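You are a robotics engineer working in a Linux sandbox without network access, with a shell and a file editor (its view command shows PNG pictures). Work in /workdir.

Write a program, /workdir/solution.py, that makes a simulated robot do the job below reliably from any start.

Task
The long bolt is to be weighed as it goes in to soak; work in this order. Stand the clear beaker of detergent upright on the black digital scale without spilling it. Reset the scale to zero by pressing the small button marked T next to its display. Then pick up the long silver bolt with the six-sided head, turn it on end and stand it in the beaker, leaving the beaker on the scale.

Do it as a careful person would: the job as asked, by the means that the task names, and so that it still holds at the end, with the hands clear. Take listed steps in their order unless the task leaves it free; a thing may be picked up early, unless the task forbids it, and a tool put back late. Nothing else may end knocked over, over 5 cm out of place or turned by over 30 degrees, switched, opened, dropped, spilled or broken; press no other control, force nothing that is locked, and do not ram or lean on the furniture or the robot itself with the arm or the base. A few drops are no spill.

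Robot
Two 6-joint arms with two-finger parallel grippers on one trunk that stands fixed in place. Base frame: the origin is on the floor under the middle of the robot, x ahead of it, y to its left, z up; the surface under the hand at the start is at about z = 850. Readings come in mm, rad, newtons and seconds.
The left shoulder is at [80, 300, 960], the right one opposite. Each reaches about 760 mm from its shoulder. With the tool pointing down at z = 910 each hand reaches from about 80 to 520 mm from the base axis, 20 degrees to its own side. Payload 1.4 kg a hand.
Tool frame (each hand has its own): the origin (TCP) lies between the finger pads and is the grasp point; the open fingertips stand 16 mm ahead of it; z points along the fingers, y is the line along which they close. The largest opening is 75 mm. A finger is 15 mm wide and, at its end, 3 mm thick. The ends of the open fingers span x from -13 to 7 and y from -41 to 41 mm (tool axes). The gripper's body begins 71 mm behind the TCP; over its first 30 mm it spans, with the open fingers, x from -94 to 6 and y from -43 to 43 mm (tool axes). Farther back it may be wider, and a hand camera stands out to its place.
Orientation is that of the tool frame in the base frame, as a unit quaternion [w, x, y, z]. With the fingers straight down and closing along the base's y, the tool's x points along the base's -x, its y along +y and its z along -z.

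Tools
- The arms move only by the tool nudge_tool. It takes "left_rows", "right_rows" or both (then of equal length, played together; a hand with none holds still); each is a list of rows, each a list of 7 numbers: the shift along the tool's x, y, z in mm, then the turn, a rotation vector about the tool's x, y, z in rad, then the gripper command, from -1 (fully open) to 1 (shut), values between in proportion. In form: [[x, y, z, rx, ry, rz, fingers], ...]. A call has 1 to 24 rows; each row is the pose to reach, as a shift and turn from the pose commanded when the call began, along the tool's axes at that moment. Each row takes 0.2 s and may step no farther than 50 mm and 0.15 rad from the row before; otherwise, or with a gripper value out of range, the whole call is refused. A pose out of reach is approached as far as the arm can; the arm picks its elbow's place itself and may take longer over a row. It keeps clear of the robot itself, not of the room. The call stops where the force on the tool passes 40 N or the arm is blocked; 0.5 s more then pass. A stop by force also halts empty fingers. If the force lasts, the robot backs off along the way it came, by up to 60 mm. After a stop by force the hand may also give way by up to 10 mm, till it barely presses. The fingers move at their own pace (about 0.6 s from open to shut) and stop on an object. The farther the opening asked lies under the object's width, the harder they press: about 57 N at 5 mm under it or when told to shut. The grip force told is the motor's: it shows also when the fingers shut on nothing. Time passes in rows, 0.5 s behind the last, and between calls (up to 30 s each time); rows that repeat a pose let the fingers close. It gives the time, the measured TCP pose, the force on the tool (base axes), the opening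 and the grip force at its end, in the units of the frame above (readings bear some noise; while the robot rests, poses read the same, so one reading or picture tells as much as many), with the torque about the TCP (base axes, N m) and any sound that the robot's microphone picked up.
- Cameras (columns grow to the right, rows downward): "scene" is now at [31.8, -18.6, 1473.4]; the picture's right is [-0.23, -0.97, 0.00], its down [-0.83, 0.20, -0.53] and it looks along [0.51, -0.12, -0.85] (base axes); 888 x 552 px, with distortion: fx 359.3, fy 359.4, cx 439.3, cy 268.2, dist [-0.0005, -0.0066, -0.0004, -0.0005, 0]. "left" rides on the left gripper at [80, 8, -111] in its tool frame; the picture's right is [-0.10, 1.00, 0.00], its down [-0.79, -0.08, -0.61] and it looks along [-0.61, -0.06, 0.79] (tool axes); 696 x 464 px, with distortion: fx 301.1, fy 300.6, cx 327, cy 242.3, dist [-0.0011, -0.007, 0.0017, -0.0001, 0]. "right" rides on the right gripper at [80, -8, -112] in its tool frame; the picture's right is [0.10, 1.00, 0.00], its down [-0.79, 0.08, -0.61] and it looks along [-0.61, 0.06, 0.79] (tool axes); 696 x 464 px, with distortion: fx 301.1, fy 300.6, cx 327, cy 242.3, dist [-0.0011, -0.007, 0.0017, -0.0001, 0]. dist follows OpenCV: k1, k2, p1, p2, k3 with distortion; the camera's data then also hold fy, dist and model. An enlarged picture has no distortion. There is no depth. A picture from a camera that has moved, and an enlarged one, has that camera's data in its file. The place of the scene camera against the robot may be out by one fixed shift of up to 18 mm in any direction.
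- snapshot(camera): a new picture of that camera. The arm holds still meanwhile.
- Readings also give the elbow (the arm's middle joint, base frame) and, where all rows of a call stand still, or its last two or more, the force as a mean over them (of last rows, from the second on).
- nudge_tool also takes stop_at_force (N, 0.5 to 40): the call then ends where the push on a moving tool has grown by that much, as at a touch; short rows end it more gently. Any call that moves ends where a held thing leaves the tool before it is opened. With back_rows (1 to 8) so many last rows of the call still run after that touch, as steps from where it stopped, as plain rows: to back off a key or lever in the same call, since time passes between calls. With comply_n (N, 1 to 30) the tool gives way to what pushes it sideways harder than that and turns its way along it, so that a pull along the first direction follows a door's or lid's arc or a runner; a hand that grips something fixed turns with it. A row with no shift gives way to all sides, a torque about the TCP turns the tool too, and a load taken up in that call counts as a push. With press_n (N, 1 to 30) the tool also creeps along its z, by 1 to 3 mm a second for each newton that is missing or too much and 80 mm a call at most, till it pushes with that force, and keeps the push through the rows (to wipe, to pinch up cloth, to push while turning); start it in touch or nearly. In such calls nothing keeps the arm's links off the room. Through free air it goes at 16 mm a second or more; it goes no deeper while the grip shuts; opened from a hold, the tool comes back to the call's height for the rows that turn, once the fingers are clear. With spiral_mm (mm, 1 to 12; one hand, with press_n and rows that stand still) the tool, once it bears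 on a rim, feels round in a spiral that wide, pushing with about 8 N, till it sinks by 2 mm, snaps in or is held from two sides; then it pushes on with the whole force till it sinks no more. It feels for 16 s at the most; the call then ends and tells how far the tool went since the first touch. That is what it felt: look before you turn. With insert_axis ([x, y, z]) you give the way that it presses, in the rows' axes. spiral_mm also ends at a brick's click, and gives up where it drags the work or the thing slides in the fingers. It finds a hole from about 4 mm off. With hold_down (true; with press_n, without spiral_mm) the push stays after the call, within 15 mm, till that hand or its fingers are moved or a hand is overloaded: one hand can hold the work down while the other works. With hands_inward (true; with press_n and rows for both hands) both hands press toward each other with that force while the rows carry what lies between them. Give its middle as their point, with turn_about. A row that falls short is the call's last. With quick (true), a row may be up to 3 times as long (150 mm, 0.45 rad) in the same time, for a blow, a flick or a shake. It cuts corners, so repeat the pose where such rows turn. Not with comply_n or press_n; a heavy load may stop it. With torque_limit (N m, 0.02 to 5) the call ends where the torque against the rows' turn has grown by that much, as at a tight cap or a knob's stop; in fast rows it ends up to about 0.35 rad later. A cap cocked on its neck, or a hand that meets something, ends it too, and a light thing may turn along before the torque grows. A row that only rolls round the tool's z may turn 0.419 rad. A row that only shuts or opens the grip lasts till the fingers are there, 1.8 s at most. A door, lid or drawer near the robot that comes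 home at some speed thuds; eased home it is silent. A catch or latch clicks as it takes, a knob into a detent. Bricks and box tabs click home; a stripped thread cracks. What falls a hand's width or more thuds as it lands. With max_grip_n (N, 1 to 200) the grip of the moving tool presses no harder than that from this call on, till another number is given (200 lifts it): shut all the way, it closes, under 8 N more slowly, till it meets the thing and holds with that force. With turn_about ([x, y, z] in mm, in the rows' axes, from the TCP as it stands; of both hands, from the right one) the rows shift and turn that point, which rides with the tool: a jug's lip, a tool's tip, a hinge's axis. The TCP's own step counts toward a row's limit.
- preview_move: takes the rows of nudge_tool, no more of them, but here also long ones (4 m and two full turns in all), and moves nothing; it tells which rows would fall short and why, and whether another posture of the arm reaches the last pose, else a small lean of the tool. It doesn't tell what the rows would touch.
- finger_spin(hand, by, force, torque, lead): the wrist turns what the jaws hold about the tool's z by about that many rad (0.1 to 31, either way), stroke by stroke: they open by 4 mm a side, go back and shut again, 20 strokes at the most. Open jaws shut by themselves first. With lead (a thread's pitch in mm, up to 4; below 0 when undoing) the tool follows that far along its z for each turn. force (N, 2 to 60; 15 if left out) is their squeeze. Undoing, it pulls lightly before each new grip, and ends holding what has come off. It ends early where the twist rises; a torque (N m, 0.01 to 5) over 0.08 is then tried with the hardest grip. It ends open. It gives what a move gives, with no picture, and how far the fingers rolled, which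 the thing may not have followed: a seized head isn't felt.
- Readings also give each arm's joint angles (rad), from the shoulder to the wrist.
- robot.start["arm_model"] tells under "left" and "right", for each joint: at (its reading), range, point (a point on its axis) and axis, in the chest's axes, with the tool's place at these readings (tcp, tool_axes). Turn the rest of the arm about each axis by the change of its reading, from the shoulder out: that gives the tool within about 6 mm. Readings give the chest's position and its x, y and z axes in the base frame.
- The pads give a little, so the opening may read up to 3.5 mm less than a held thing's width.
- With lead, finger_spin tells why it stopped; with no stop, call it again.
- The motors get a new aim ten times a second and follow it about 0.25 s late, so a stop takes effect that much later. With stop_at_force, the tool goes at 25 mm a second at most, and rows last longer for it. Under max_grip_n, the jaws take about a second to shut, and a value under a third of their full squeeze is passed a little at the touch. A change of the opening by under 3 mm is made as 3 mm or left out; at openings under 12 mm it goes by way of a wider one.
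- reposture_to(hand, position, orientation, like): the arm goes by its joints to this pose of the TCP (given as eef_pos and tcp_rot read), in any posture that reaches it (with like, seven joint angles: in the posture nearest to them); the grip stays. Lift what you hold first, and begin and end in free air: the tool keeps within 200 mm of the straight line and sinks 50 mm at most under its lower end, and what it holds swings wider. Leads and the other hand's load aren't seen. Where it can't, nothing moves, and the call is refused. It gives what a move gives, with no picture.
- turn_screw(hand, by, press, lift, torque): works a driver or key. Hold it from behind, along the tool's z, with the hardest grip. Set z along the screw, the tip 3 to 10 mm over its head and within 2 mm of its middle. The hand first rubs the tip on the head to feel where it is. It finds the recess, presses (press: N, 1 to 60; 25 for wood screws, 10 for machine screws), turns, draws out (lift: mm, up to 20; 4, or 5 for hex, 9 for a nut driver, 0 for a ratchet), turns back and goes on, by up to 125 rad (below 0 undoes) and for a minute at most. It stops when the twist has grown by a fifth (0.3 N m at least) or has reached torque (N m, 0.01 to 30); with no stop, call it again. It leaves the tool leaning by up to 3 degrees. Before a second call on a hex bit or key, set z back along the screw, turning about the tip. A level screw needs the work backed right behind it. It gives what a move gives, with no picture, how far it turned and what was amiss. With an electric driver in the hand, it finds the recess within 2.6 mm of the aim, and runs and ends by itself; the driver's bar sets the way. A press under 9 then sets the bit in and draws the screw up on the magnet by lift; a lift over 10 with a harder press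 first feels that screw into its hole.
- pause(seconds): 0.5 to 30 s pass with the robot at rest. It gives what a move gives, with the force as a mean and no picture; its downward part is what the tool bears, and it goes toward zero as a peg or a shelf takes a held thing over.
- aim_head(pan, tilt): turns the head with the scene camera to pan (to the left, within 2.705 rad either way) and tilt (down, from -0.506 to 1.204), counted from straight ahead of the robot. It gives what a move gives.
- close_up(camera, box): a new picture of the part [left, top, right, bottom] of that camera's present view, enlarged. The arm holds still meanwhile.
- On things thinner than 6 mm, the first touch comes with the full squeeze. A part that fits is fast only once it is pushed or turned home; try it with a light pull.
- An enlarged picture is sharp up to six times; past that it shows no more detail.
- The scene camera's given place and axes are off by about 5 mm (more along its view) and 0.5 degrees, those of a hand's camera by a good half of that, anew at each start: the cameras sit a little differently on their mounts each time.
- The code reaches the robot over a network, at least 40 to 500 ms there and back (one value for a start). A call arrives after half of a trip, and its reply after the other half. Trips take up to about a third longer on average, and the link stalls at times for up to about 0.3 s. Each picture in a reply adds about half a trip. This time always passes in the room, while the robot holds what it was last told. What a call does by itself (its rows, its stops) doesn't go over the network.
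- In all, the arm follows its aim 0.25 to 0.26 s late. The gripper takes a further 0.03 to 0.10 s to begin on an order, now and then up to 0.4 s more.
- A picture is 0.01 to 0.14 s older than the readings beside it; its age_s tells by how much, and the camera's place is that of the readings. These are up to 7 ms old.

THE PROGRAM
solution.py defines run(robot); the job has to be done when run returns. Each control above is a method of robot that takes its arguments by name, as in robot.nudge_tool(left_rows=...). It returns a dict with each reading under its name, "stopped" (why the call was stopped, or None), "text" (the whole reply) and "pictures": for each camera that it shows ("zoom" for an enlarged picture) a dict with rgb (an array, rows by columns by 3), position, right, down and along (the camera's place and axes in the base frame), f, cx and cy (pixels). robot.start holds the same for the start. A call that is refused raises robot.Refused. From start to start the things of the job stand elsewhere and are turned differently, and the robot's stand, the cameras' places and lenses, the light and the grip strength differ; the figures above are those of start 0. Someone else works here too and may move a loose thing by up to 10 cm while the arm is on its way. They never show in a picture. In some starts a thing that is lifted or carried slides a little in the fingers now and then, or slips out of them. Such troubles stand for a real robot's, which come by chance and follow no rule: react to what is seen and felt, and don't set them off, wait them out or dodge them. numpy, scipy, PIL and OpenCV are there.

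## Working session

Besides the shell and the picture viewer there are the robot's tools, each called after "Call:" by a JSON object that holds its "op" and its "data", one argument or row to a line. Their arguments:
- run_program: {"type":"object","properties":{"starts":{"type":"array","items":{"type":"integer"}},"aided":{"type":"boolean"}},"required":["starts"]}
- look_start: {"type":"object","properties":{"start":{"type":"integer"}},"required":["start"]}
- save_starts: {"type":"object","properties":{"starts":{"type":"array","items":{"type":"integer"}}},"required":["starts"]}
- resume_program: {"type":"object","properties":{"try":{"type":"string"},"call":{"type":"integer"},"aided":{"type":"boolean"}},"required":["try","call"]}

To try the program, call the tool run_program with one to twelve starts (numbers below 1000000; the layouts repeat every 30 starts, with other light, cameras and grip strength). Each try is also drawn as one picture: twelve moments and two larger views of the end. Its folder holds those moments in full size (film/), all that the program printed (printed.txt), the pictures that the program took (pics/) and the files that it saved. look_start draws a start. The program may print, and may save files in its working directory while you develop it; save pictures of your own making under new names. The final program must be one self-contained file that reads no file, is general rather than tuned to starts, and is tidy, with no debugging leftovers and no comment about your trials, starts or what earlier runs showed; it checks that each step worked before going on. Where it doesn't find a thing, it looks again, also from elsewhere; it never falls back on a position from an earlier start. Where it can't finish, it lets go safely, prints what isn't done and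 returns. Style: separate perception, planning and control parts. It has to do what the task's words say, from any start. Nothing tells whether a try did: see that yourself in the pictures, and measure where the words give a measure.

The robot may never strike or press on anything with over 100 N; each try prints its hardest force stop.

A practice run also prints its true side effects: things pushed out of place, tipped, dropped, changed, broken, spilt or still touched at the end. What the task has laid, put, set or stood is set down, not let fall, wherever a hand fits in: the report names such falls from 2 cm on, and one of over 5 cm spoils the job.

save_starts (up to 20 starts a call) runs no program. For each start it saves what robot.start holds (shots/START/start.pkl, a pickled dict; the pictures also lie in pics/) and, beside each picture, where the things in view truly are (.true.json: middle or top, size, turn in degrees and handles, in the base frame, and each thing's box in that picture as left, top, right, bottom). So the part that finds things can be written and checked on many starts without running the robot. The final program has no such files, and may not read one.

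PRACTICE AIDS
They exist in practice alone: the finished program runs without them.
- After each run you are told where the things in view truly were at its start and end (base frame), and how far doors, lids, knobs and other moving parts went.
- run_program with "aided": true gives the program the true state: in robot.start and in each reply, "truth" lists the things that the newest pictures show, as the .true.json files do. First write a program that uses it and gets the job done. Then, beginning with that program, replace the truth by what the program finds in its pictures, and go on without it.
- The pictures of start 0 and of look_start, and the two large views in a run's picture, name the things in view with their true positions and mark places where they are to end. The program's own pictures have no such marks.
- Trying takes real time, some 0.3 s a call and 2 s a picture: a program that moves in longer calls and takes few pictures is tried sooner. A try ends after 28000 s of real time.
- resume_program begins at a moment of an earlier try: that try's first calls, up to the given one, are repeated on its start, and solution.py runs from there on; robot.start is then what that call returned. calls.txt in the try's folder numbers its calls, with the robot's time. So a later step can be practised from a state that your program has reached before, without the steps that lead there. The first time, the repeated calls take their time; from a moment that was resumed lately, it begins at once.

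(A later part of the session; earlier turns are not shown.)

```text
truly, at the start (base frame, mm): cup of bath detergent middle [462.0, 175.0, 897.0], turned -74.0 degrees; small digital scale pan top [678.0, -30.0, 868.0], turned -90.0 degrees; small digital scale tare button middle [574.0, -85.0, 869.0], slid to -0.0 (shut 0.0, open 2.0); long hex bolt middle [426.0, -123.0, 856.0], turned -171.0 degrees; face gear middle [505.0, -360.0, 857.0], turned -90.0 degrees; ball bearing started in its seat middle [625.0, -400.0, 872.0], slid to 0.0 (shut 0.0, open 6.0); motor end shield middle [625.0, -400.0, 860.0], turned -90.0 degrees; scorched armature middle [420.0, -550.0, 871.0], turned -90.0 degrees; new armature middle [495.0, -550.0, 871.0], turned -90.0 degrees; grease brush middle [345.0, -570.0, 858.0], turned -90.0 degrees; hammer gear case middle [720.0, 306.0, 894.0], turned -67.0 degrees; hammer plug middle [637.0, 566.0, 866.0], turned -60.0 degrees; small digital scale middle [660.0, -30.0, 859.0], turned -90.0 degrees; fuse test key middle [621.0, -606.0, 880.0], slid to -0.0 (shut 0.0, open 2.0); hammer armature middle [746.0, 459.0, 893.0], turned to -0.0 degrees (shut 0.0, open 360.0); press ram middle [790.0, -320.0, 1042.0], slid to 0.0 (shut 0.0, open 32.0)
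truly, at the end (base frame, mm): cup of bath detergent middle [683.0, -23.0, 915.0], turned -92.0 degrees; small digital scale pan top [678.0, -30.0, 868.0], turned -90.0 degrees; small digital scale tare button middle [574.0, -85.0, 869.0], slid to -0.0 (shut 0.0, open 2.0); long hex bolt middle [687.0, -22.0, 927.0], turned -152.0 degrees; scorched armature middle [420.0, -550.0, 871.0], turned -90.0 degrees; face gear middle [505.0, -360.0, 857.0], turned -90.0 degrees; new armature middle [495.0, -550.0, 871.0], turned -90.0 degrees; grease brush middle [345.0, -570.0, 858.0], turned -90.0 degrees; crank gear in the case middle [664.0, 406.0, 917.0], turned to -0.0 degrees (shut 0.0, open 360.0); ball bearing started in its seat middle [625.0, -400.0, 872.0], slid to 0.0 (shut 0.0, open 6.0); motor end shield middle [625.0, -400.0, 860.0], turned -90.0 degrees; hammer plug middle [637.0, 566.0, 866.0], turned -60.0 degrees; hammer gear case middle [720.0, 306.0, 894.0], turned -67.0 degrees; fuse test key middle [621.0, -606.0, 880.0], slid to -0.0 (shut 0.0, open 2.0); hammer armature middle [746.0, 459.0, 893.0], turned to -0.0 degrees (shut 0.0, open 360.0); press ram middle [790.0, -320.0, 1042.0], slid to 0.0 (shut 0.0, open 32.0)
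truly, parts that move: small digital scale tare button slides from 0 (shut) to 2 (open) mm: -0 at the start, -0 to 1.6 on the way, -0 at the end; ball bearing started in its seat slides from 0 (shut) to 6 (open) mm: 0 at the start, 0 to 0 on the way, 0 at the end; fuse test key slides from 0 (shut) to 2 (open) mm: -0 at the start, -0 to -0 on the way, -0 at the end; hammer armature turns from 0 (shut) to 360 (open) degrees: -0 at the start, -0 to -0 on the way, -0 at the end; press ram slides from 0 (shut) to 32 (open) mm: 0 at the start, 0 to 0 on the way, 0 at the end; armature tester switch turns from -9 (shut) to 9 (open) degrees: -9 at the start, -9 to -9 on the way, -9 at the end; crank gear in the case turns from 0 (shut) to 360 (open) degrees: -0 at the start, -0 to -0 on the way, -0 at the end; press lever turns from 0 (shut) to 140 (open) degrees: -0 at the start, -0 to -0 on the way, -0 at the end

start 923: the program ran to its end; ended at 208 s after 185 calls; force stops 0; side effects: none; picture: runs/032_start923/film.png
truly, at the start (base frame, mm): cup of bath detergent middle [518.0, 194.0, 897.0], turned 38.0 degrees; small digital scale pan top [678.0, -80.0, 868.0], turned -90.0 degrees; small digital scale tare button middle [574.0, -135.0, 869.0], slid to -0.0 (shut 0.0, open 2.0); long hex bolt middle [455.0, -237.0, 856.0], turned 104.0 degrees; face gear middle [505.0, -410.0, 857.0], turned -90.0 degrees; motor end shield middle [625.0, -450.0, 860.0], turned -90.0 degrees; scorched armature middle [420.0, -600.0, 871.0], turned -90.0 degrees; hammer gear case middle [720.0, 256.0, 894.0], turned -67.0 degrees; new armature middle [495.0, -600.0, 871.0], turned -90.0 degrees; hammer plug middle [637.0, 516.0, 866.0], turned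 -60.0 degrees; grease brush middle [345.0, -620.0, 858.0], turned -90.0 degrees; small digital scale middle [660.0, -80.0, 859.0], turned -90.0 degrees; hammer armature middle [746.0, 409.0, 893.0], turned to -0.0 degrees (shut 0.0, open 360.0); press ram middle [790.0, -370.0, 1042.0], slid to 0.0 (shut 0.0, open 32.0); flange screw middle [842.0, 294.0, 856.0], turned 94.0 degrees
truly, at the end (base frame, mm): cup of bath detergent middle [678.0, -80.0, 915.0], turned 9.0 degrees; small digital scale pan top [678.0, -80.0, 868.0], turned -90.0 degrees; small digital scale tare button middle [574.0, -135.0, 869.0], slid to -0.0 (shut 0.0, open 2.0); long hex bolt middle [672.0, -77.0, 926.0], turned 19.0 degrees; face gear middle [505.0, -410.0, 857.0], turned -90.0 degrees; scorched armature middle [420.0, -600.0, 871.0], turned -90.0 degrees; new armature middle [495.0, -600.0, 871.0], turned -90.0 degrees; grease brush middle [345.0, -620.0, 858.0], turned -90.0 degrees; crank gear in the case middle [664.0, 356.0, 917.0], turned to -0.0 degrees (shut 0.0, open 360.0); ball bearing started in its seat middle [625.0, -450.0, 872.0], slid to 0.0 (shut 0.0, open 6.0); motor end shield middle [625.0, -450.0, 860.0], turned -90.0 degrees; hammer plug middle [637.0, 516.0, 866.0], turned -60.0 degrees; hammer gear case middle [720.0, 256.0, 894.0], turned -67.0 degrees; press ram middle [790.0, -370.0, 1042.0], slid to 0.0 (shut 0.0, open 32.0); hammer armature middle [746.0, 409.0, 893.0], turned to -0.0 degrees (shut 0.0, open 360.0)
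truly, parts that move: small digital scale tare button slides from 0 (shut) to 2 (open) mm: -0 at the start, -0 to 1.5 on the way, -0 at the end; hammer armature turns from 0 (shut) to 360 (open) degrees: -0 at the start, -0 to -0 on the way, -0 at the end; press ram slides from 0 (shut) to 32 (open) mm: 0 at the start, 0 to 0 on the way, 0 at the end; crank gear in the case turns from 0 (shut) to 360 (open) degrees: -0 at the start, -0 to -0 on the way, -0 at the end; ball bearing started in its seat slides from 0 (shut) to 6 (open) mm: 0 at the start, 0 to 0 on the way, 0 at the end; press lever turns from 0 (shut) to 140 (open) degrees: -0 at the start, -0 to -0 on the way, -0 at the end; bit case lid turns from 0 (shut) to 170 (open) degrees: -0 at the start, -0 to -0 on the way, -0 at the end; armature tester switch turns from -9 (shut) to 9 (open) degrees: -9 at the start, -9 to -9 on the way, -9 at the end
Looking again: the bolt has been moved.
Looking again: stopped in row 5 (right hand): the held thing left the tool; the commanded pose is now the measured one.
```

```bash
cd /workdir; cat dev/ends.py; python dev/ends.py '032*'; ls runs/032_start923 runs/032_start923/film; cat runs/032_start923/printed.txt; grep -n -i "left the\|thud\|stopped" runs/032_*/calls.txt | head -20
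```

```text
import sys, glob, os
from PIL import Image, ImageDraw
runs = sorted(glob.glob('/workdir/runs/' + sys.argv[1]))
W, H = 300, 187
cols = 4
rows = (len(runs) * 2 + cols - 1) // cols
sheet = Image.new('RGB', (W * cols, H * rows))
for i, r in enumerate(runs):
    z = sorted(glob.glob(r + '/pics/*_zoom.png'), key=lambda p: int(os.path.basename(p).split('_')[0]))
    for j, p in enumerate((z[-4], z[-1])):
        im = Image.open(p).convert('RGB').resize((W, H), Image.LANCZOS)
        ImageDraw.Draw(im).text((3, 3), os.path.basename(r), fill='yellow')
        k = 2 * i + j
        sheet.paste(im, (W * (k % cols), H * (k // cols)))
sheet.save('/workdir/view/ends.png')
runs/032_start923:
calls.txt
film
film.png
pics
printed.txt
solution.py

runs/032_start923/film:
00_0s.png
01_15s.png
02_31s.png
03_47s.png
04_63s.png
05_79s.png
06_92s.png
07_111s.png
08_133s.png
09_156s.png
10_184s.png
11_208s.png
Looking again: the bolt has been moved.
Looking again: stopped in row 5 (right hand): the held thing left the tool; the commanded pose is now the measured one.
```

View /workdir/view/ends.png

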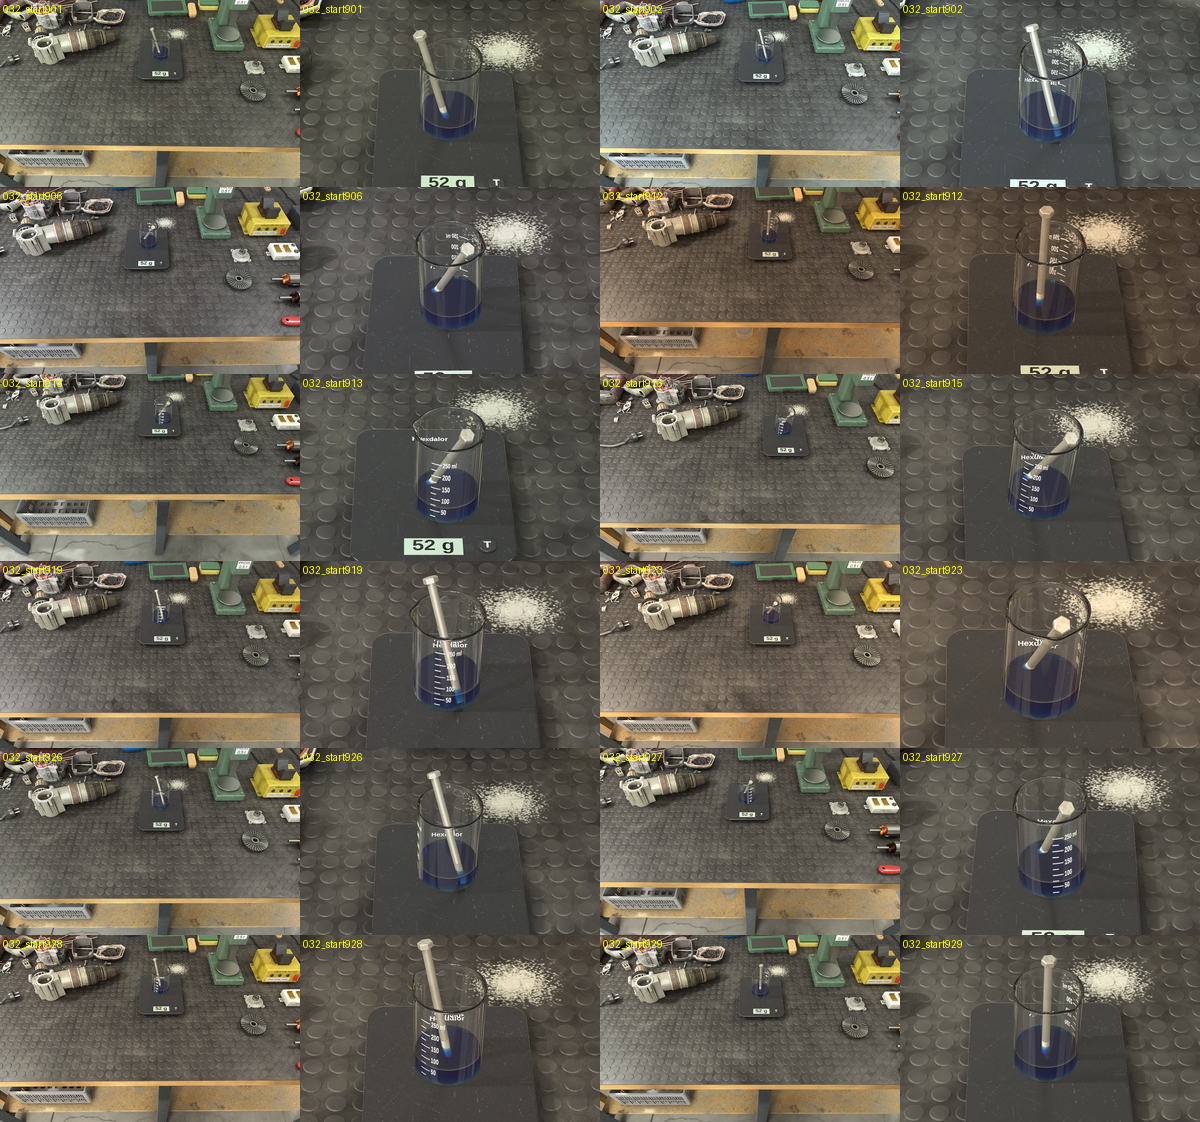

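View /workdir/runs/032_start923/film.png

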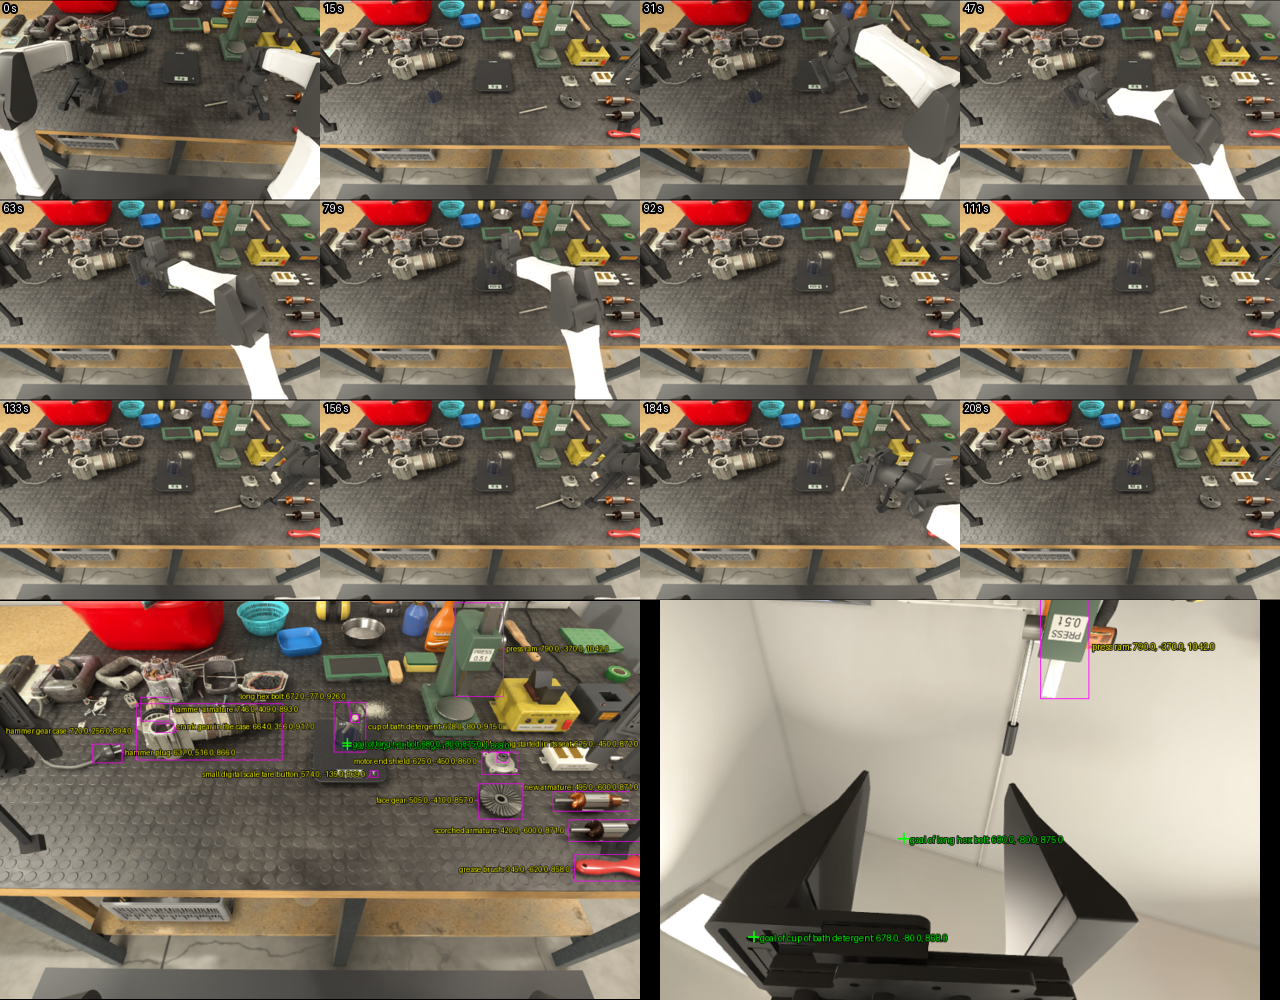

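Call:
{"op": "run_program", "data": {
  "starts": [1020,1023,1024,1025,1027,1028,1029,1030,1031]
}}

```text
start 1020: the program ran to its end; ended at 194 s after 172 calls; force stops 0; side effects: none; picture: runs/033_start1020/film.png
truly, at the start (base frame, mm): cup of bath detergent middle [480.0, 173.0, 897.0], turned -59.0 degrees; small digital scale pan top [728.0, 20.0, 868.0], turned -90.0 degrees; small digital scale tare button middle [624.0, -35.0, 869.0], slid to -0.0 (shut 0.0, open 2.0); long hex bolt middle [451.0, -87.0, 856.0], turned -124.0 degrees; face gear middle [555.0, -310.0, 857.0], turned -90.0 degrees; scorched armature middle [470.0, -500.0, 871.0], turned -90.0 degrees; grease brush middle [395.0, -520.0, 858.0], turned -90.0 degrees; new armature middle [545.0, -500.0, 871.0], turned -90.0 degrees; ball bearing started in its seat middle [675.0, -350.0, 872.0], slid to 0.0 (shut 0.0, open 6.0); motor end shield middle [675.0, -350.0, 860.0], turned -90.0 degrees; hammer gear case middle [770.0, 356.0, 894.0], turned -67.0 degrees; fuse test key middle [671.0, -556.0, 880.0], slid to -0.0 (shut 0.0, open 2.0); small digital scale middle [710.0, 20.0, 859.0], turned -90.0 degrees; hammer plug middle [687.0, 616.0, 866.0], turned -60.0 degrees; cartridge fuse middle [660.0, -639.0, 855.0], turned -90.0 degrees; cartridge fuse middle [690.0, -639.0, 855.0], turned -90.0 degrees
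truly, at the end (base frame, mm): cup of bath detergent middle [721.0, 31.0, 915.0], turned -65.0 degrees; small digital scale tare button middle [624.0, -35.0, 869.0], slid to -0.0 (shut 0.0, open 2.0); long hex bolt middle [716.0, 30.0, 927.0], turned -11.0 degrees; scorched armature middle [470.0, -500.0, 871.0], turned -90.0 degrees; grease brush middle [395.0, -520.0, 858.0], turned -90.0 degrees; new armature middle [545.0, -500.0, 871.0], turned -90.0 degrees; face gear middle [555.0, -310.0, 857.0], turned -90.0 degrees; crank gear in the case middle [714.0, 456.0, 917.0], turned to -0.0 degrees (shut 0.0, open 360.0); ball bearing started in its seat middle [675.0, -350.0, 872.0], slid to 0.0 (shut 0.0, open 6.0); fuse test key middle [671.0, -556.0, 880.0], slid to -0.0 (shut 0.0, open 2.0); motor end shield middle [675.0, -350.0, 860.0], turned -90.0 degrees; hammer gear case middle [770.0, 356.0, 894.0], turned -67.0 degrees
truly, parts that move: small digital scale tare button slides from 0 (shut) to 2 (open) mm: -0 at the start, -0 to 0.6 on the way, -0 at the end; ball bearing started in its seat slides from 0 (shut) to 6 (open) mm: 0 at the start, 0 to 0 on the way, 0 at the end; fuse test key slides from 0 (shut) to 2 (open) mm: -0 at the start, -0 to -0 on the way, -0 at the end; hammer armature turns from 0 (shut) to 360 (open) degrees: -0 at the start, -0 to -0 on the way, -0 at the end; press ram slides from 0 (shut) to 32 (open) mm: 0 at the start, 0 to 0 on the way, 0 at the end; armature tester switch turns from -9 (shut) to 9 (open) degrees: -9 at the start, -9 to -9 on the way, -9 at the end; crank gear in the case turns from 0 (shut) to 360 (open) degrees: -0 at the start, -0 to -0 on the way, -0 at the end; vice jaw slides from 0 (shut) to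 80 (open) mm: 0 at the start, 0 to 0 on the way, 0 at the end

start 1023: the program ran to its end; ended at 184 s after 162 calls; force stops 0; side effects: none; picture: runs/033_start1023/film.png
truly, at the start (base frame, mm): cup of bath detergent middle [448.0, 102.0, 897.0], turned -70.0 degrees; small digital scale pan top [678.0, 20.0, 868.0], turned -90.0 degrees; small digital scale tare button middle [574.0, -35.0, 869.0], slid to -0.0 (shut 0.0, open 2.0); long hex bolt middle [411.0, -99.0, 856.0], turned 102.0 degrees; face gear middle [505.0, -310.0, 857.0], turned -90.0 degrees; scorched armature middle [420.0, -500.0, 871.0], turned -90.0 degrees; new armature middle [495.0, -500.0, 871.0], turned -90.0 degrees; grease brush middle [345.0, -520.0, 858.0], turned -90.0 degrees; ball bearing started in its seat middle [625.0, -350.0, 872.0], slid to 0.0 (shut 0.0, open 6.0); motor end shield middle [625.0, -350.0, 860.0], turned -90.0 degrees; hammer gear case middle [720.0, 356.0, 894.0], turned -67.0 degrees; fuse test key middle [621.0, -556.0, 880.0], slid to -0.0 (shut 0.0, open 2.0); small digital scale middle [660.0, 20.0, 859.0], turned -90.0 degrees; hammer plug middle [637.0, 616.0, 866.0], turned -60.0 degrees; cartridge fuse middle [610.0, -639.0, 855.0], turned -90.0 degrees; hammer armature middle [746.0, 509.0, 893.0], turned to -0.0 degrees (shut 0.0, open 360.0)
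truly, at the end (base frame, mm): cup of bath detergent middle [673.0, 19.0, 915.0], turned -68.0 degrees; small digital scale pan top [678.0, 20.0, 868.0], turned -90.0 degrees; small digital scale tare button middle [574.0, -35.0, 869.0], slid to -0.0 (shut 0.0, open 2.0); long hex bolt middle [666.0, 16.0, 927.0], turned 27.0 degrees; scorched armature middle [420.0, -500.0, 871.0], turned -90.0 degrees; grease brush middle [345.0, -520.0, 858.0], turned -90.0 degrees; new armature middle [495.0, -500.0, 871.0], turned -90.0 degrees; face gear middle [505.0, -310.0, 857.0], turned -90.0 degrees; crank gear in the case middle [664.0, 456.0, 917.0], turned to -0.0 degrees (shut 0.0, open 360.0); ball bearing started in its seat middle [625.0, -350.0, 872.0], slid to 0.0 (shut 0.0, open 6.0); fuse test key middle [621.0, -556.0, 880.0], slid to -0.0 (shut 0.0, open 2.0); motor end shield middle [625.0, -350.0, 860.0], turned -90.0 degrees; hammer gear case middle [720.0, 356.0, 894.0], turned -67.0 degrees; hammer plug middle [637.0, 616.0, 866.0], turned -60.0 degrees; cartridge fuse middle [610.0, -639.0, 855.0], turned -90.0 degrees; vice jaw middle [310.0, -800.0, 920.0], slid to 0.0 (shut 0.0, open 80.0)
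truly, parts that move: small digital scale tare button slides from 0 (shut) to 2 (open) mm: -0 at the start, -0 to 1 on the way, -0 at the end; ball bearing started in its seat slides from 0 (shut) to 6 (open) mm: 0 at the start, 0 to 0 on the way, 0 at the end; fuse test key slides from 0 (shut) to 2 (open) mm: -0 at the start, -0 to -0 on the way, -0 at the end; hammer armature turns from 0 (shut) to 360 (open) degrees: -0 at the start, -0 to -0 on the way, -0 at the end; armature tester switch turns from -9 (shut) to 9 (open) degrees: -9 at the start, -9 to -9 on the way, -9 at the end; press ram slides from 0 (shut) to 32 (open) mm: 0 at the start, 0 to 0 on the way, 0 at the end; crank gear in the case turns from 0 (shut) to 360 (open) degrees: -0 at the start, -0 to -0 on the way, -0 at the end; bit case lid turns from 0 (shut) to 170 (open) degrees: -0 at the start, -0 to -0 on the way, -0 at the end
Looking again: the bolt is no longer where it was.

start 1024: the program ran to its end; ended at 242 s after 175 calls; force stops 0; side effects: none; picture: runs/033_start1024/film.png
truly, at the start (base frame, mm): cup of bath detergent middle [495.0, 118.0, 897.0], turned 78.0 degrees; small digital scale pan top [728.0, -80.0, 868.0], turned -90.0 degrees; small digital scale tare button middle [624.0, -135.0, 869.0], slid to -0.0 (shut 0.0, open 2.0); long hex bolt middle [514.0, -104.0, 856.0], turned 78.0 degrees; face gear middle [555.0, -410.0, 857.0], turned -90.0 degrees; scorched armature middle [470.0, -600.0, 871.0], turned -90.0 degrees; crank gear in the case middle [714.0, 356.0, 917.0], turned to -0.0 degrees (shut 0.0, open 360.0); grease brush middle [395.0, -620.0, 858.0], turned -90.0 degrees; new armature middle [545.0, -600.0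, 871.0], turned -90.0 degrees; hammer gear case middle [770.0, 256.0, 894.0], turned -67.0 degrees; hammer plug middle [687.0, 516.0, 866.0], turned -60.0 degrees; small digital scale middle [710.0, -80.0, 859.0], turned -90.0 degrees; hammer armature middle [796.0, 409.0, 893.0], turned to -0.0 degrees (shut 0.0, open 360.0); fuse test key middle [671.0, -656.0, 880.0], slid to -0.0 (shut 0.0, open 2.0)
truly, at the end (base frame, mm): cup of bath detergent middle [715.0, -78.0, 915.0], turned 53.0 degrees; small digital scale pan top [728.0, -80.0, 868.0], turned -90.0 degrees; small digital scale tare button middle [624.0, -135.0, 869.0], slid to -0.0 (shut 0.0, open 2.0); long hex bolt middle [709.0, -74.0, 927.0], turned 3.0 degrees; face gear middle [555.0, -410.0, 857.0], turned -90.0 degrees; scorched armature middle [470.0, -600.0, 871.0], turned -90.0 degrees; grease brush middle [395.0, -620.0, 858.0], turned -90.0 degrees; new armature middle [545.0, -600.0, 871.0], turned -90.0 degrees; crank gear in the case middle [714.0, 356.0, 917.0], turned to -0.0 degrees (shut 0.0, open 360.0); ball bearing started in its seat middle [675.0, -450.0, 872.0], slid to 0.0 (shut 0.0, open 6.0); motor end shield middle [675.0, -450.0, 860.0], turned -90.0 degrees; hammer plug middle [687.0, 516.0, 866.0], turned -60.0 degrees
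truly, parts that move: small digital scale tare button slides from 0 (shut) to 2 (open) mm: -0 at the start, -0 to -0 on the way, -0 at the end; crank gear in the case turns from 0 (shut) to 360 (open) degrees: -0 at the start, -0 to -0 on the way, -0 at the end; hammer armature turns from 0 (shut) to 360 (open) degrees: -0 at the start, -0 to -0 on the way, -0 at the end; fuse test key slides from 0 (shut) to 2 (open) mm: -0 at the start, -0 to -0 on the way, -0 at the end; press ram slides from 0 (shut) to 32 (open) mm: 0 at the start, 0 to 0 on the way, 0 at the end; ball bearing started in its seat slides from 0 (shut) to 6 (open) mm: 0 at the start, 0 to 0 on the way, 0 at the end; bit case lid turns from 0 (shut) to 170 (open) degrees: -0 at the start, -0 to -0 on the way, -0 at the end; press lever turns from 0 (shut) to 140 (open) degrees: -0 at the start, -0 to -0 on the way, -0 at the end

start 1025: the program ran to its end; ended at 242 s after 181 calls; force stops 0; side effects: none; picture: runs/033_start1025/film.png
truly, at the start (base frame, mm): cup of bath detergent middle [505.0, 232.0, 897.0], turned -43.0 degrees; small digital scale pan top [728.0, 20.0, 868.0], turned -90.0 degrees; small digital scale tare button middle [624.0, -35.0, 869.0], slid to -0.0 (shut 0.0, open 2.0); long hex bolt middle [436.0, -120.0, 856.0], turned -178.0 degrees; face gear middle [555.0, -310.0, 857.0], turned -90.0 degrees; scorched armature middle [470.0, -500.0, 871.0], turned -90.0 degrees; grease brush middle [395.0, -520.0, 858.0], turned -90.0 degrees; new armature middle [545.0, -500.0, 871.0], turned -90.0 degrees; ball bearing started in its seat middle [675.0, -350.0, 872.0], slid to 0.0 (shut 0.0, open 6.0); motor end shield middle [675.0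, -350.0, 860.0], turned -90.0 degrees; fuse test key middle [671.0, -556.0, 880.0], slid to -0.0 (shut 0.0, open 2.0); cartridge fuse middle [660.0, -639.0, 855.0], turned -90.0 degrees; crank gear in the case middle [714.0, 456.0, 917.0], turned to -0.0 degrees (shut 0.0, open 360.0); small digital scale middle [710.0, 20.0, 859.0], turned -90.0 degrees; cartridge fuse middle [690.0, -639.0, 855.0], turned -90.0 degrees
truly, at the end (base frame, mm): cup of bath detergent middle [717.0, 26.0, 915.0], turned -57.0 degrees; small digital scale pan top [728.0, 20.0, 868.0], turned -90.0 degrees; small digital scale tare button middle [624.0, -35.0, 869.0], slid to -0.0 (shut 0.0, open 2.0); long hex bolt middle [713.0, 19.0, 927.0], turned 19.0 degrees; scorched armature middle [470.0, -500.0, 871.0], turned -90.0 degrees; grease brush middle [395.0, -520.0, 858.0], turned -90.0 degrees; new armature middle [545.0, -500.0, 871.0], turned -90.0 degrees; face gear middle [555.0, -310.0, 857.0], turned -90.0 degrees; crank gear in the case middle [714.0, 456.0, 917.0], turned to -0.0 degrees (shut 0.0, open 360.0); ball bearing started in its seat middle [675.0, -350.0, 872.0], slid to 0.0 (shut 0.0, open 6.0); motor end shield middle [675.0, -350.0, 860.0], turned -90.0 degrees; fuse test key middle [671.0, -556.0, 880.0], slid to -0.0 (shut 0.0, open 2.0)
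truly, parts that move: small digital scale tare button slides from 0 (shut) to 2 (open) mm: -0 at the start, -0 to 0.3 on the way, -0 at the end; ball bearing started in its seat slides from 0 (shut) to 6 (open) mm: 0 at the start, 0 to 0 on the way, 0 at the end; fuse test key slides from 0 (shut) to 2 (open) mm: -0 at the start, -0 to -0 on the way, -0 at the end; crank gear in the case turns from 0 (shut) to 360 (open) degrees: -0 at the start, -0 to -0 on the way, -0 at the end; press ram slides from 0 (shut) to 32 (open) mm: 0 at the start, 0 to 0 on the way, 0 at the end; armature tester switch turns from -9 (shut) to 9 (open) degrees: -9 at the start, -9 to -9 on the way, -9 at the end; vice jaw slides from 0 (shut) to 80 (open) mm: 0 at the start, 0 to 0 on the way, 0 at the end; hammer armature turns from 0 (shut) to 360 (open) degrees: -0 at the start, -0 to -0 on the way, -0 at the end

start 1027: the program ran to its end; ended at 230 s after 187 calls; force stops 0; side effects: none; picture: runs/033_start1027/film.png
truly, at the start (base frame, mm): cup of bath detergent middle [461.0, 230.0, 897.0], turned -113.0 degrees; small digital scale pan top [678.0, -30.0, 868.0], turned -90.0 degrees; small digital scale tare button middle [574.0, -85.0, 869.0], slid to -0.0 (shut 0.0, open 2.0); long hex bolt middle [527.0, -153.0, 856.0], turned 178.0 degrees; face gear middle [505.0, -360.0, 857.0], turned -90.0 degrees; ball bearing started in its seat middle [625.0, -400.0, 872.0], slid to 0.0 (shut 0.0, open 6.0); motor end shield middle [625.0, -400.0, 860.0], turned -90.0 degrees; scorched armature middle [420.0, -550.0, 871.0], turned -90.0 degrees; new armature middle [495.0, -550.0, 871.0], turned -90.0 degrees; grease brush middle [345.0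, -570.0, 858.0], turned -90.0 degrees; crank gear in the case middle [664.0, 406.0, 917.0], turned to -0.0 degrees (shut 0.0, open 360.0); small digital scale middle [660.0, -30.0, 859.0], turned -90.0 degrees; fuse test key middle [621.0, -606.0, 880.0], slid to -0.0 (shut 0.0, open 2.0); hammer gear case middle [720.0, 306.0, 894.0], turned -67.0 degrees; hammer plug middle [637.0, 566.0, 866.0], turned -60.0 degrees; press ram middle [790.0, -320.0, 1042.0], slid to 0.0 (shut 0.0, open 32.0)
truly, at the end (base frame, mm): cup of bath detergent middle [681.0, -32.0, 915.0], turned -141.0 degrees; small digital scale pan top [678.0, -30.0, 868.0], turned -90.0 degrees; small digital scale tare button middle [574.0, -85.0, 869.0], slid to -0.0 (shut 0.0, open 2.0); long hex bolt middle [674.0, -34.0, 926.0], turned 9.0 degrees; scorched armature middle [420.0, -550.0, 871.0], turned -90.0 degrees; face gear middle [505.0, -360.0, 857.0], turned -90.0 degrees; new armature middle [495.0, -550.0, 871.0], turned -90.0 degrees; grease brush middle [345.0, -570.0, 858.0], turned -90.0 degrees; crank gear in the case middle [664.0, 406.0, 917.0], turned to -0.0 degrees (shut 0.0, open 360.0); ball bearing started in its seat middle [625.0, -400.0, 872.0], slid to 0.0 (shut 0.0, open 6.0); motor end shield middle [625.0, -400.0, 860.0], turned -90.0 degrees; hammer plug middle [637.0, 566.0, 866.0], turned -60.0 degrees; hammer gear case middle [720.0, 306.0, 894.0], turned -67.0 degrees; fuse test key middle [621.0, -606.0, 880.0], slid to -0.0 (shut 0.0, open 2.0); press ram middle [790.0, -320.0, 1042.0], slid to 0.0 (shut 0.0, open 32.0); hammer armature middle [746.0, 459.0, 893.0], turned to -0.0 degrees (shut 0.0, open 360.0)
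truly, parts that move: small digital scale tare button slides from 0 (shut) to 2 (open) mm: -0 at the start, -0 to 0.1 on the way, -0 at the end; ball bearing started in its seat slides from 0 (shut) to 6 (open) mm: 0 at the start, 0 to 0 on the way, 0 at the end; crank gear in the case turns from 0 (shut) to 360 (open) degrees: -0 at the start, -0 to -0 on the way, -0 at the end; fuse test key slides from 0 (shut) to 2 (open) mm: -0 at the start, -0 to -0 on the way, -0 at the end; press ram slides from 0 (shut) to 32 (open) mm: 0 at the start, 0 to 0 on the way, 0 at the end; armature tester switch turns from -9 (shut) to 9 (open) degrees: -9 at the start, -9 to -9 on the way, -9 at the end; hammer armature turns from 0 (shut) to 360 (open) degrees: -0 at the start, -0 to -0 on the way, -0 at the end; press lever turns from 0 (shut) to 140 (open) degrees: -0 at the start, -0 to -0 on the way, -0 at the end

start 1028: the program ran to its end; ended at 187 s after 136 calls; force stops 0; side effects: none; picture: runs/033_start1028/film.png
truly, at the start (base frame, mm): cup of bath detergent middle [428.0, 170.0, 897.0], turned 35.0 degrees; small digital scale pan top [678.0, -30.0, 868.0], turned -90.0 degrees; small digital scale tare button middle [574.0, -85.0, 869.0], slid to -0.0 (shut 0.0, open 2.0); long hex bolt middle [537.0, -236.0, 856.0], turned 96.0 degrees; face gear middle [505.0, -360.0, 857.0], turned -90.0 degrees; motor end shield middle [625.0, -400.0, 860.0], turned -90.0 degrees; scorched armature middle [420.0, -550.0, 871.0], turned -90.0 degrees; new armature middle [495.0, -550.0, 871.0], turned -90.0 degrees; grease brush middle [345.0, -570.0, 858.0], turned -90.0 degrees; crank gear in the case middle [664.0, 406.0, 917.0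], turned to -0.0 degrees (shut 0.0, open 360.0); hammer gear case middle [720.0, 306.0, 894.0], turned -67.0 degrees; hammer plug middle [637.0, 566.0, 866.0], turned -60.0 degrees; small digital scale middle [660.0, -30.0, 859.0], turned -90.0 degrees; fuse test key middle [621.0, -606.0, 880.0], slid to -0.0 (shut 0.0, open 2.0); hammer armature middle [746.0, 459.0, 893.0], turned to -0.0 degrees (shut 0.0, open 360.0); press ram middle [790.0, -320.0, 1042.0], slid to 0.0 (shut 0.0, open 32.0)
truly, at the end (base frame, mm): cup of bath detergent middle [672.0, -32.0, 915.0], turned 6.0 degrees; small digital scale pan top [678.0, -30.0, 868.0], turned -90.0 degrees; small digital scale tare button middle [574.0, -85.0, 869.0], slid to -0.0 (shut 0.0, open 2.0); long hex bolt middle [668.0, -36.0, 926.0], turned 30.0 degrees; scorched armature middle [420.0, -550.0, 871.0], turned -90.0 degrees; face gear middle [505.0, -360.0, 857.0], turned -90.0 degrees; new armature middle [495.0, -550.0, 871.0], turned -90.0 degrees; grease brush middle [345.0, -570.0, 858.0], turned -90.0 degrees; crank gear in the case middle [664.0, 406.0, 917.0], turned to -0.0 degrees (shut 0.0, open 360.0); ball bearing started in its seat middle [625.0, -400.0, 872.0], slid to 0.0 (shut 0.0, open 6.0); motor end shield middle [625.0, -400.0, 860.0], turned -90.0 degrees; fuse test key middle [621.0, -606.0, 880.0], slid to -0.0 (shut 0.0, open 2.0); hammer plug middle [637.0, 566.0, 866.0], turned -60.0 degrees; hammer gear case middle [720.0, 306.0, 894.0], turned -67.0 degrees; press ram middle [790.0, -320.0, 1042.0], slid to 0.0 (shut 0.0, open 32.0); hammer armature middle [746.0, 459.0, 893.0], turned to -0.0 degrees (shut 0.0, open 360.0)
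truly, parts that move: small digital scale tare button slides from 0 (shut) to 2 (open) mm: -0 at the start, -0 to 0.2 on the way, -0 at the end; crank gear in the case turns from 0 (shut) to 360 (open) degrees: -0 at the start, -0 to -0 on the way, -0 at the end; fuse test key slides from 0 (shut) to 2 (open) mm: -0 at the start, -0 to -0 on the way, -0 at the end; hammer armature turns from 0 (shut) to 360 (open) degrees: -0 at the start, -0 to -0 on the way, -0 at the end; press ram slides from 0 (shut) to 32 (open) mm: 0 at the start, 0 to 0 on the way, 0 at the end; armature tester switch turns from -9 (shut) to 9 (open) degrees: -9 at the start, -9 to -9 on the way, -9 at the end; ball bearing started in its seat slides from 0 (shut) to 6 (open) mm: 0 at the start, 0 to 0 on the way, 0 at the end; press lever turns from 0 (shut) to 140 (open) degrees: -0 at the start, -0 to -0 on the way, -0 at the end

start 1029: the program ran to its end; ended at 185 s after 140 calls; force stops 0; side effects: none; picture: runs/033_start1029/film.png
truly, at the start (base frame, mm): cup of bath detergent middle [486.0, 102.0, 897.0], turned -8.0 degrees; small digital scale pan top [678.0, -80.0, 868.0], turned -90.0 degrees; small digital scale tare button middle [574.0, -135.0, 869.0], slid to -0.0 (shut 0.0, open 2.0); long hex bolt middle [479.0, -271.0, 856.0], turned 120.0 degrees; face gear middle [505.0, -410.0, 857.0], turned -90.0 degrees; crank gear in the case middle [664.0, 356.0, 917.0], turned to -0.0 degrees (shut 0.0, open 360.0); motor end shield middle [625.0, -450.0, 860.0], turned -90.0 degrees; hammer gear case middle [720.0, 256.0, 894.0], turned -67.0 degrees; new armature middle [495.0, -600.0, 871.0], turned -90.0 degrees; hammer plug middle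 [637.0, 516.0, 866.0], turned -60.0 degrees; small digital scale middle [660.0, -80.0, 859.0], turned -90.0 degrees; hammer armature middle [746.0, 409.0, 893.0], turned to -0.0 degrees (shut 0.0, open 360.0); press ram middle [790.0, -370.0, 1042.0], slid to 0.0 (shut 0.0, open 32.0); flange screw middle [842.0, 294.0, 856.0], turned 94.0 degrees
truly, at the end (base frame, mm): cup of bath detergent middle [678.0, -77.0, 915.0], turned -30.0 degrees; small digital scale pan top [678.0, -80.0, 868.0], turned -90.0 degrees; small digital scale tare button middle [574.0, -135.0, 869.0], slid to -0.0 (shut 0.0, open 2.0); long hex bolt middle [694.0, -68.0, 933.0], turned -154.0 degrees; face gear middle [505.0, -410.0, 857.0], turned -90.0 degrees; scorched armature middle [420.0, -600.0, 871.0], turned -90.0 degrees; new armature middle [495.0, -600.0, 871.0], turned -90.0 degrees; grease brush middle [345.0, -620.0, 858.0], turned -90.0 degrees; crank gear in the case middle [664.0, 356.0, 917.0], turned to -0.0 degrees (shut 0.0, open 360.0); ball bearing started in its seat middle [625.0, -450.0, 872.0], slid to 0.0 (shut 0.0, open 6.0); motor end shield middle [625.0, -450.0, 860.0], turned -90.0 degrees; hammer plug middle [637.0, 516.0, 866.0], turned -60.0 degrees; hammer gear case middle [720.0, 256.0, 894.0], turned -67.0 degrees; press ram middle [790.0, -370.0, 1042.0], slid to 0.0 (shut 0.0, open 32.0); hammer armature middle [746.0, 409.0, 893.0], turned to -0.0 degrees (shut 0.0, open 360.0)
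truly, parts that move: small digital scale tare button slides from 0 (shut) to 2 (open) mm: -0 at the start, -0 to 0.3 on the way, -0 at the end; crank gear in the case turns from 0 (shut) to 360 (open) degrees: -0 at the start, -0 to -0 on the way, -0 at the end; hammer armature turns from 0 (shut) to 360 (open) degrees: -0 at the start, -0 to -0 on the way, -0 at the end; press ram slides from 0 (shut) to 32 (open) mm: 0 at the start, 0 to 0 on the way, 0 at the end; ball bearing started in its seat slides from 0 (shut) to 6 (open) mm: 0 at the start, 0 to 0 on the way, 0 at the end; fuse test key slides from 0 (shut) to 2 (open) mm: -0 at the start, -0 to -0 on the way, -0 at the end; bit case lid turns from 0 (shut) to 170 (open) degrees: -0 at the start, -0 to -0 on the way, -0 at the end; press lever turns from 0 (shut) to 140 (open) degrees: -0 at the start, -0 to -0 on the way, -0 at the end

start 1030: the program ran to its end; ended at 241 s after 191 calls; force stops 0; side effects: none; picture: runs/033_start1030/film.png
truly, at the start (base frame, mm): cup of bath detergent middle [462.0, 28.0, 897.0], turned -93.0 degrees; small digital scale pan top [678.0, -30.0, 868.0], turned -90.0 degrees; small digital scale tare button middle [574.0, -85.0, 869.0], slid to -0.0 (shut 0.0, open 2.0); long hex bolt middle [518.0, -205.0, 856.0], turned -145.0 degrees; face gear middle [505.0, -360.0, 857.0], turned -90.0 degrees; ball bearing started in its seat middle [625.0, -400.0, 872.0], slid to 0.0 (shut 0.0, open 6.0); motor end shield middle [625.0, -400.0, 860.0], turned -90.0 degrees; scorched armature middle [420.0, -550.0, 871.0], turned -90.0 degrees; new armature middle [495.0, -550.0, 871.0], turned -90.0 degrees; grease brush middle [345.0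, -570.0, 858.0], turned -90.0 degrees; crank gear in the case middle [664.0, 406.0, 917.0], turned to -0.0 degrees (shut 0.0, open 360.0); hammer gear case middle [720.0, 306.0, 894.0], turned -67.0 degrees; hammer plug middle [637.0, 566.0, 866.0], turned -60.0 degrees; fuse test key middle [621.0, -606.0, 880.0], slid to -0.0 (shut 0.0, open 2.0); small digital scale middle [660.0, -30.0, 859.0], turned -90.0 degrees; hammer armature middle [746.0, 459.0, 893.0], turned to -0.0 degrees (shut 0.0, open 360.0)
truly, at the end (base frame, mm): cup of bath detergent middle [683.0, -28.0, 915.0], turned -109.0 degrees; small digital scale pan top [678.0, -30.0, 868.0], turned -90.0 degrees; small digital scale tare button middle [574.0, -85.0, 869.0], slid to -0.0 (shut 0.0, open 2.0); long hex bolt middle [684.0, -25.0, 928.0], turned -144.0 degrees; scorched armature middle [420.0, -550.0, 871.0], turned -90.0 degrees; face gear middle [505.0, -360.0, 857.0], turned -90.0 degrees; new armature middle [495.0, -550.0, 871.0], turned -90.0 degrees; grease brush middle [345.0, -570.0, 858.0], turned -90.0 degrees; crank gear in the case middle [664.0, 406.0, 917.0], turned to -0.0 degrees (shut 0.0, open 360.0); ball bearing started in its seat middle [625.0, -400.0, 872.0], slid to 0.0 (shut 0.0, open 6.0); motor end shield middle [625.0, -400.0, 860.0], turned -90.0 degrees; hammer plug middle [637.0, 566.0, 866.0], turned -60.0 degrees; hammer gear case middle [720.0, 306.0, 894.0], turned -67.0 degrees; fuse test key middle [621.0, -606.0, 880.0], slid to -0.0 (shut 0.0, open 2.0); press ram middle [790.0, -320.0, 1042.0], slid to 0.0 (shut 0.0, open 32.0); hammer armature middle [746.0, 459.0, 893.0], turned to -0.0 degrees (shut 0.0, open 360.0)
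truly, parts that move: small digital scale tare button slides from 0 (shut) to 2 (open) mm: -0 at the start, -0 to 1 on the way, -0 at the end; ball bearing started in its seat slides from 0 (shut) to 6 (open) mm: 0 at the start, 0 to 0 on the way, 0 at the end; crank gear in the case turns from 0 (shut) to 360 (open) degrees: -0 at the start, -0 to -0 on the way, -0 at the end; fuse test key slides from 0 (shut) to 2 (open) mm: -0 at the start, -0 to -0 on the way, -0 at the end; hammer armature turns from 0 (shut) to 360 (open) degrees: -0 at the start, -0 to -0 on the way, -0 at the end; press ram slides from 0 (shut) to 32 (open) mm: 0 at the start, 0 to 0 on the way, 0 at the end; armature tester switch turns from -9 (shut) to 9 (open) degrees: -9 at the start, -9 to -9 on the way, -9 at the end; bit case lid turns from 0 (shut) to 170 (open) degrees: -0 at the start, -0 to -0 on the way, -0 at the end
Looking again: the bolt is no longer where it was.

start 1031: the program ran to its end; ended at 252 s after 215 calls; force stops 0; side effects: none; picture: runs/033_start1031/film.png
truly, at the start (base frame, mm): cup of bath detergent middle [433.0, 189.0, 897.0], turned -67.0 degrees; small digital scale pan top [678.0, 20.0, 868.0], turned -90.0 degrees; small digital scale tare button middle [574.0, -35.0, 869.0], slid to -0.0 (shut 0.0, open 2.0); long hex bolt middle [480.0, 32.0, 856.0], turned -62.0 degrees; face gear middle [505.0, -310.0, 857.0], turned -90.0 degrees; scorched armature middle [420.0, -500.0, 871.0], turned -90.0 degrees; new armature middle [495.0, -500.0, 871.0], turned -90.0 degrees; grease brush middle [345.0, -520.0, 858.0], turned -90.0 degrees; ball bearing started in its seat middle [625.0, -350.0, 872.0], slid to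 0.0 (shut 0.0, open 6.0); motor end shield middle [625.0, -350.0, 860.0], turned -90.0 degrees; hammer gear case middle [720.0, 356.0, 894.0], turned -67.0 degrees; fuse test key middle [621.0, -556.0, 880.0], slid to -0.0 (shut 0.0, open 2.0); small digital scale middle [660.0, 20.0, 859.0], turned -90.0 degrees; hammer plug middle [637.0, 616.0, 866.0], turned -60.0 degrees; hammer armature middle [746.0, 509.0, 893.0], turned to -0.0 degrees (shut 0.0, open 360.0); armature tester switch middle [729.0, -544.0, 885.0], turned to -9.0 degrees (shut -9.0, open 9.0)
truly, at the end (base frame, mm): cup of bath detergent middle [675.0, 15.0, 915.0], turned -73.0 degrees; small digital scale pan top [678.0, 20.0, 868.0], turned -90.0 degrees; small digital scale tare button middle [574.0, -35.0, 869.0], slid to -0.0 (shut 0.0, open 2.0); long hex bolt middle [669.0, 13.0, 927.0], turned -32.0 degrees; scorched armature middle [420.0, -500.0, 871.0], turned -90.0 degrees; grease brush middle [345.0, -520.0, 858.0], turned -90.0 degrees; new armature middle [495.0, -500.0, 871.0], turned -90.0 degrees; face gear middle [505.0, -310.0, 857.0], turned -90.0 degrees; crank gear in the case middle [664.0, 456.0, 917.0], turned to -0.0 degrees (shut 0.0, open 360.0); ball bearing started in its seat middle [625.0, -350.0, 872.0], slid to 0.0 (shut 0.0, open 6.0); fuse test key middle [621.0, -556.0, 880.0], slid to -0.0 (shut 0.0, open 2.0); motor end shield middle [625.0, -350.0, 860.0], turned -90.0 degrees; hammer gear case middle [720.0, 356.0, 894.0], turned -67.0 degrees; hammer plug middle [637.0, 616.0, 866.0], turned -60.0 degrees; cartridge fuse middle [610.0, -639.0, 855.0], turned -90.0 degrees
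truly, parts that move: small digital scale tare button slides from 0 (shut) to 2 (open) mm: -0 at the start, -0 to 1.4 on the way, -0 at the end; ball bearing started in its seat slides from 0 (shut) to 6 (open) mm: 0 at the start, 0 to 0 on the way, 0 at the end; fuse test key slides from 0 (shut) to 2 (open) mm: -0 at the start, -0 to -0 on the way, -0 at the end; hammer armature turns from 0 (shut) to 360 (open) degrees: -0 at the start, -0 to -0 on the way, -0 at the end; armature tester switch turns from -9 (shut) to 9 (open) degrees: -9 at the start, -9 to -9 on the way, -9 at the end; press ram slides from 0 (shut) to 32 (open) mm: 0 at the start, 0 to 0 on the way, 0 at the end; crank gear in the case turns from 0 (shut) to 360 (open) degrees: -0 at the start, -0 to -0 on the way, -0 at the end; bit case lid turns from 0 (shut) to 170 (open) degrees: -0 at the start, -0 to -0 on the way, -0 at the end
Looking again: the beaker has slid down in the fingers.
Looking again: the bolt has been moved.
```

```bash
cd /workdir; python dev/ends.py '033*'; grep -n "close_up\|click" runs/033_start1024/calls.txt | cut -c1-140 | sed -n 1,60p; ls runs/033_start1024/pics/*.png | wc -l; ls runs/033_start1024/pics/*.png | xargs -n1 basename | tr '\n' ' '
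```

```text
10:10 16.4 s close_up
11:11 17.1 s close_up
12:12 17.8 s close_up
13:13 18.3 s close_up
16:16 23.4 s close_up
18:18 28.0 s close_up
19:19 28.5 s close_up
22:22 33.3 s close_up
24:24 37.4 s close_up
25:25 37.9 s close_up
26:26 38.3 s close_up
27:27 38.8 s close_up
29:29 43.5 s close_up
32:32 47.3 s close_up
37:37 56.0 s close_up
40:40 60.6 s close_up
42:42 64.2 s close_up
44:44 67.8 s close_up
60:60 88.0 s close_up
61:61 88.5 s close_up
62:62 89.0 s close_up
68:68 101.8 s close_up
70:70 103.9 s close_up
81:81 115.9 s close_up
84:84 121.2 s close_up
85:85 121.6 s close_up
86:86 122.1 s close_up
87:87 122.5 s close_up
88:88 123.8 s close_up
89:89 124.2 s close_up
126:126 174.4 s close_up
127:127 175.6 s close_up
153:153 211.3 s close_up
172:172 240.2 s close_up
173:173 240.7 s close_up
174:174 241.2 s close_up
175:175 241.6 s close_up
47
000_left.png 000_right.png 000_scene.png 011_scene.png 012_zoom.png 013_zoom.png 014_zoom.png 015_zoom.png 018_left.png 019_zoom.png 022_zoom.png 023_zoom.png 025_right.png 026_zoom.png 029_zoom.png 030_zoom.png 031_zoom.png 033_zoom.png 035_zoom.png 039_zoom.png 046_zoom.png 049_zoom.png 052_zoom.png 054_zoom.png 074_zoom.png 075_zoom.png 076_zoom.png 084_zoom.png 086_zoom.png 099_zoom.png 103_zoom.png 104_zoom.png 105_zoom.png 106_zoom.png 107_zoom.png 108_zoom.png 112_right.png 114_right.png 151_zoom.png 152_zoom.png 157_right.png 164_right.png 182_zoom.png 203_zoom.png 204_zoom.png 205_zoom.png 206_zoom.png 
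```

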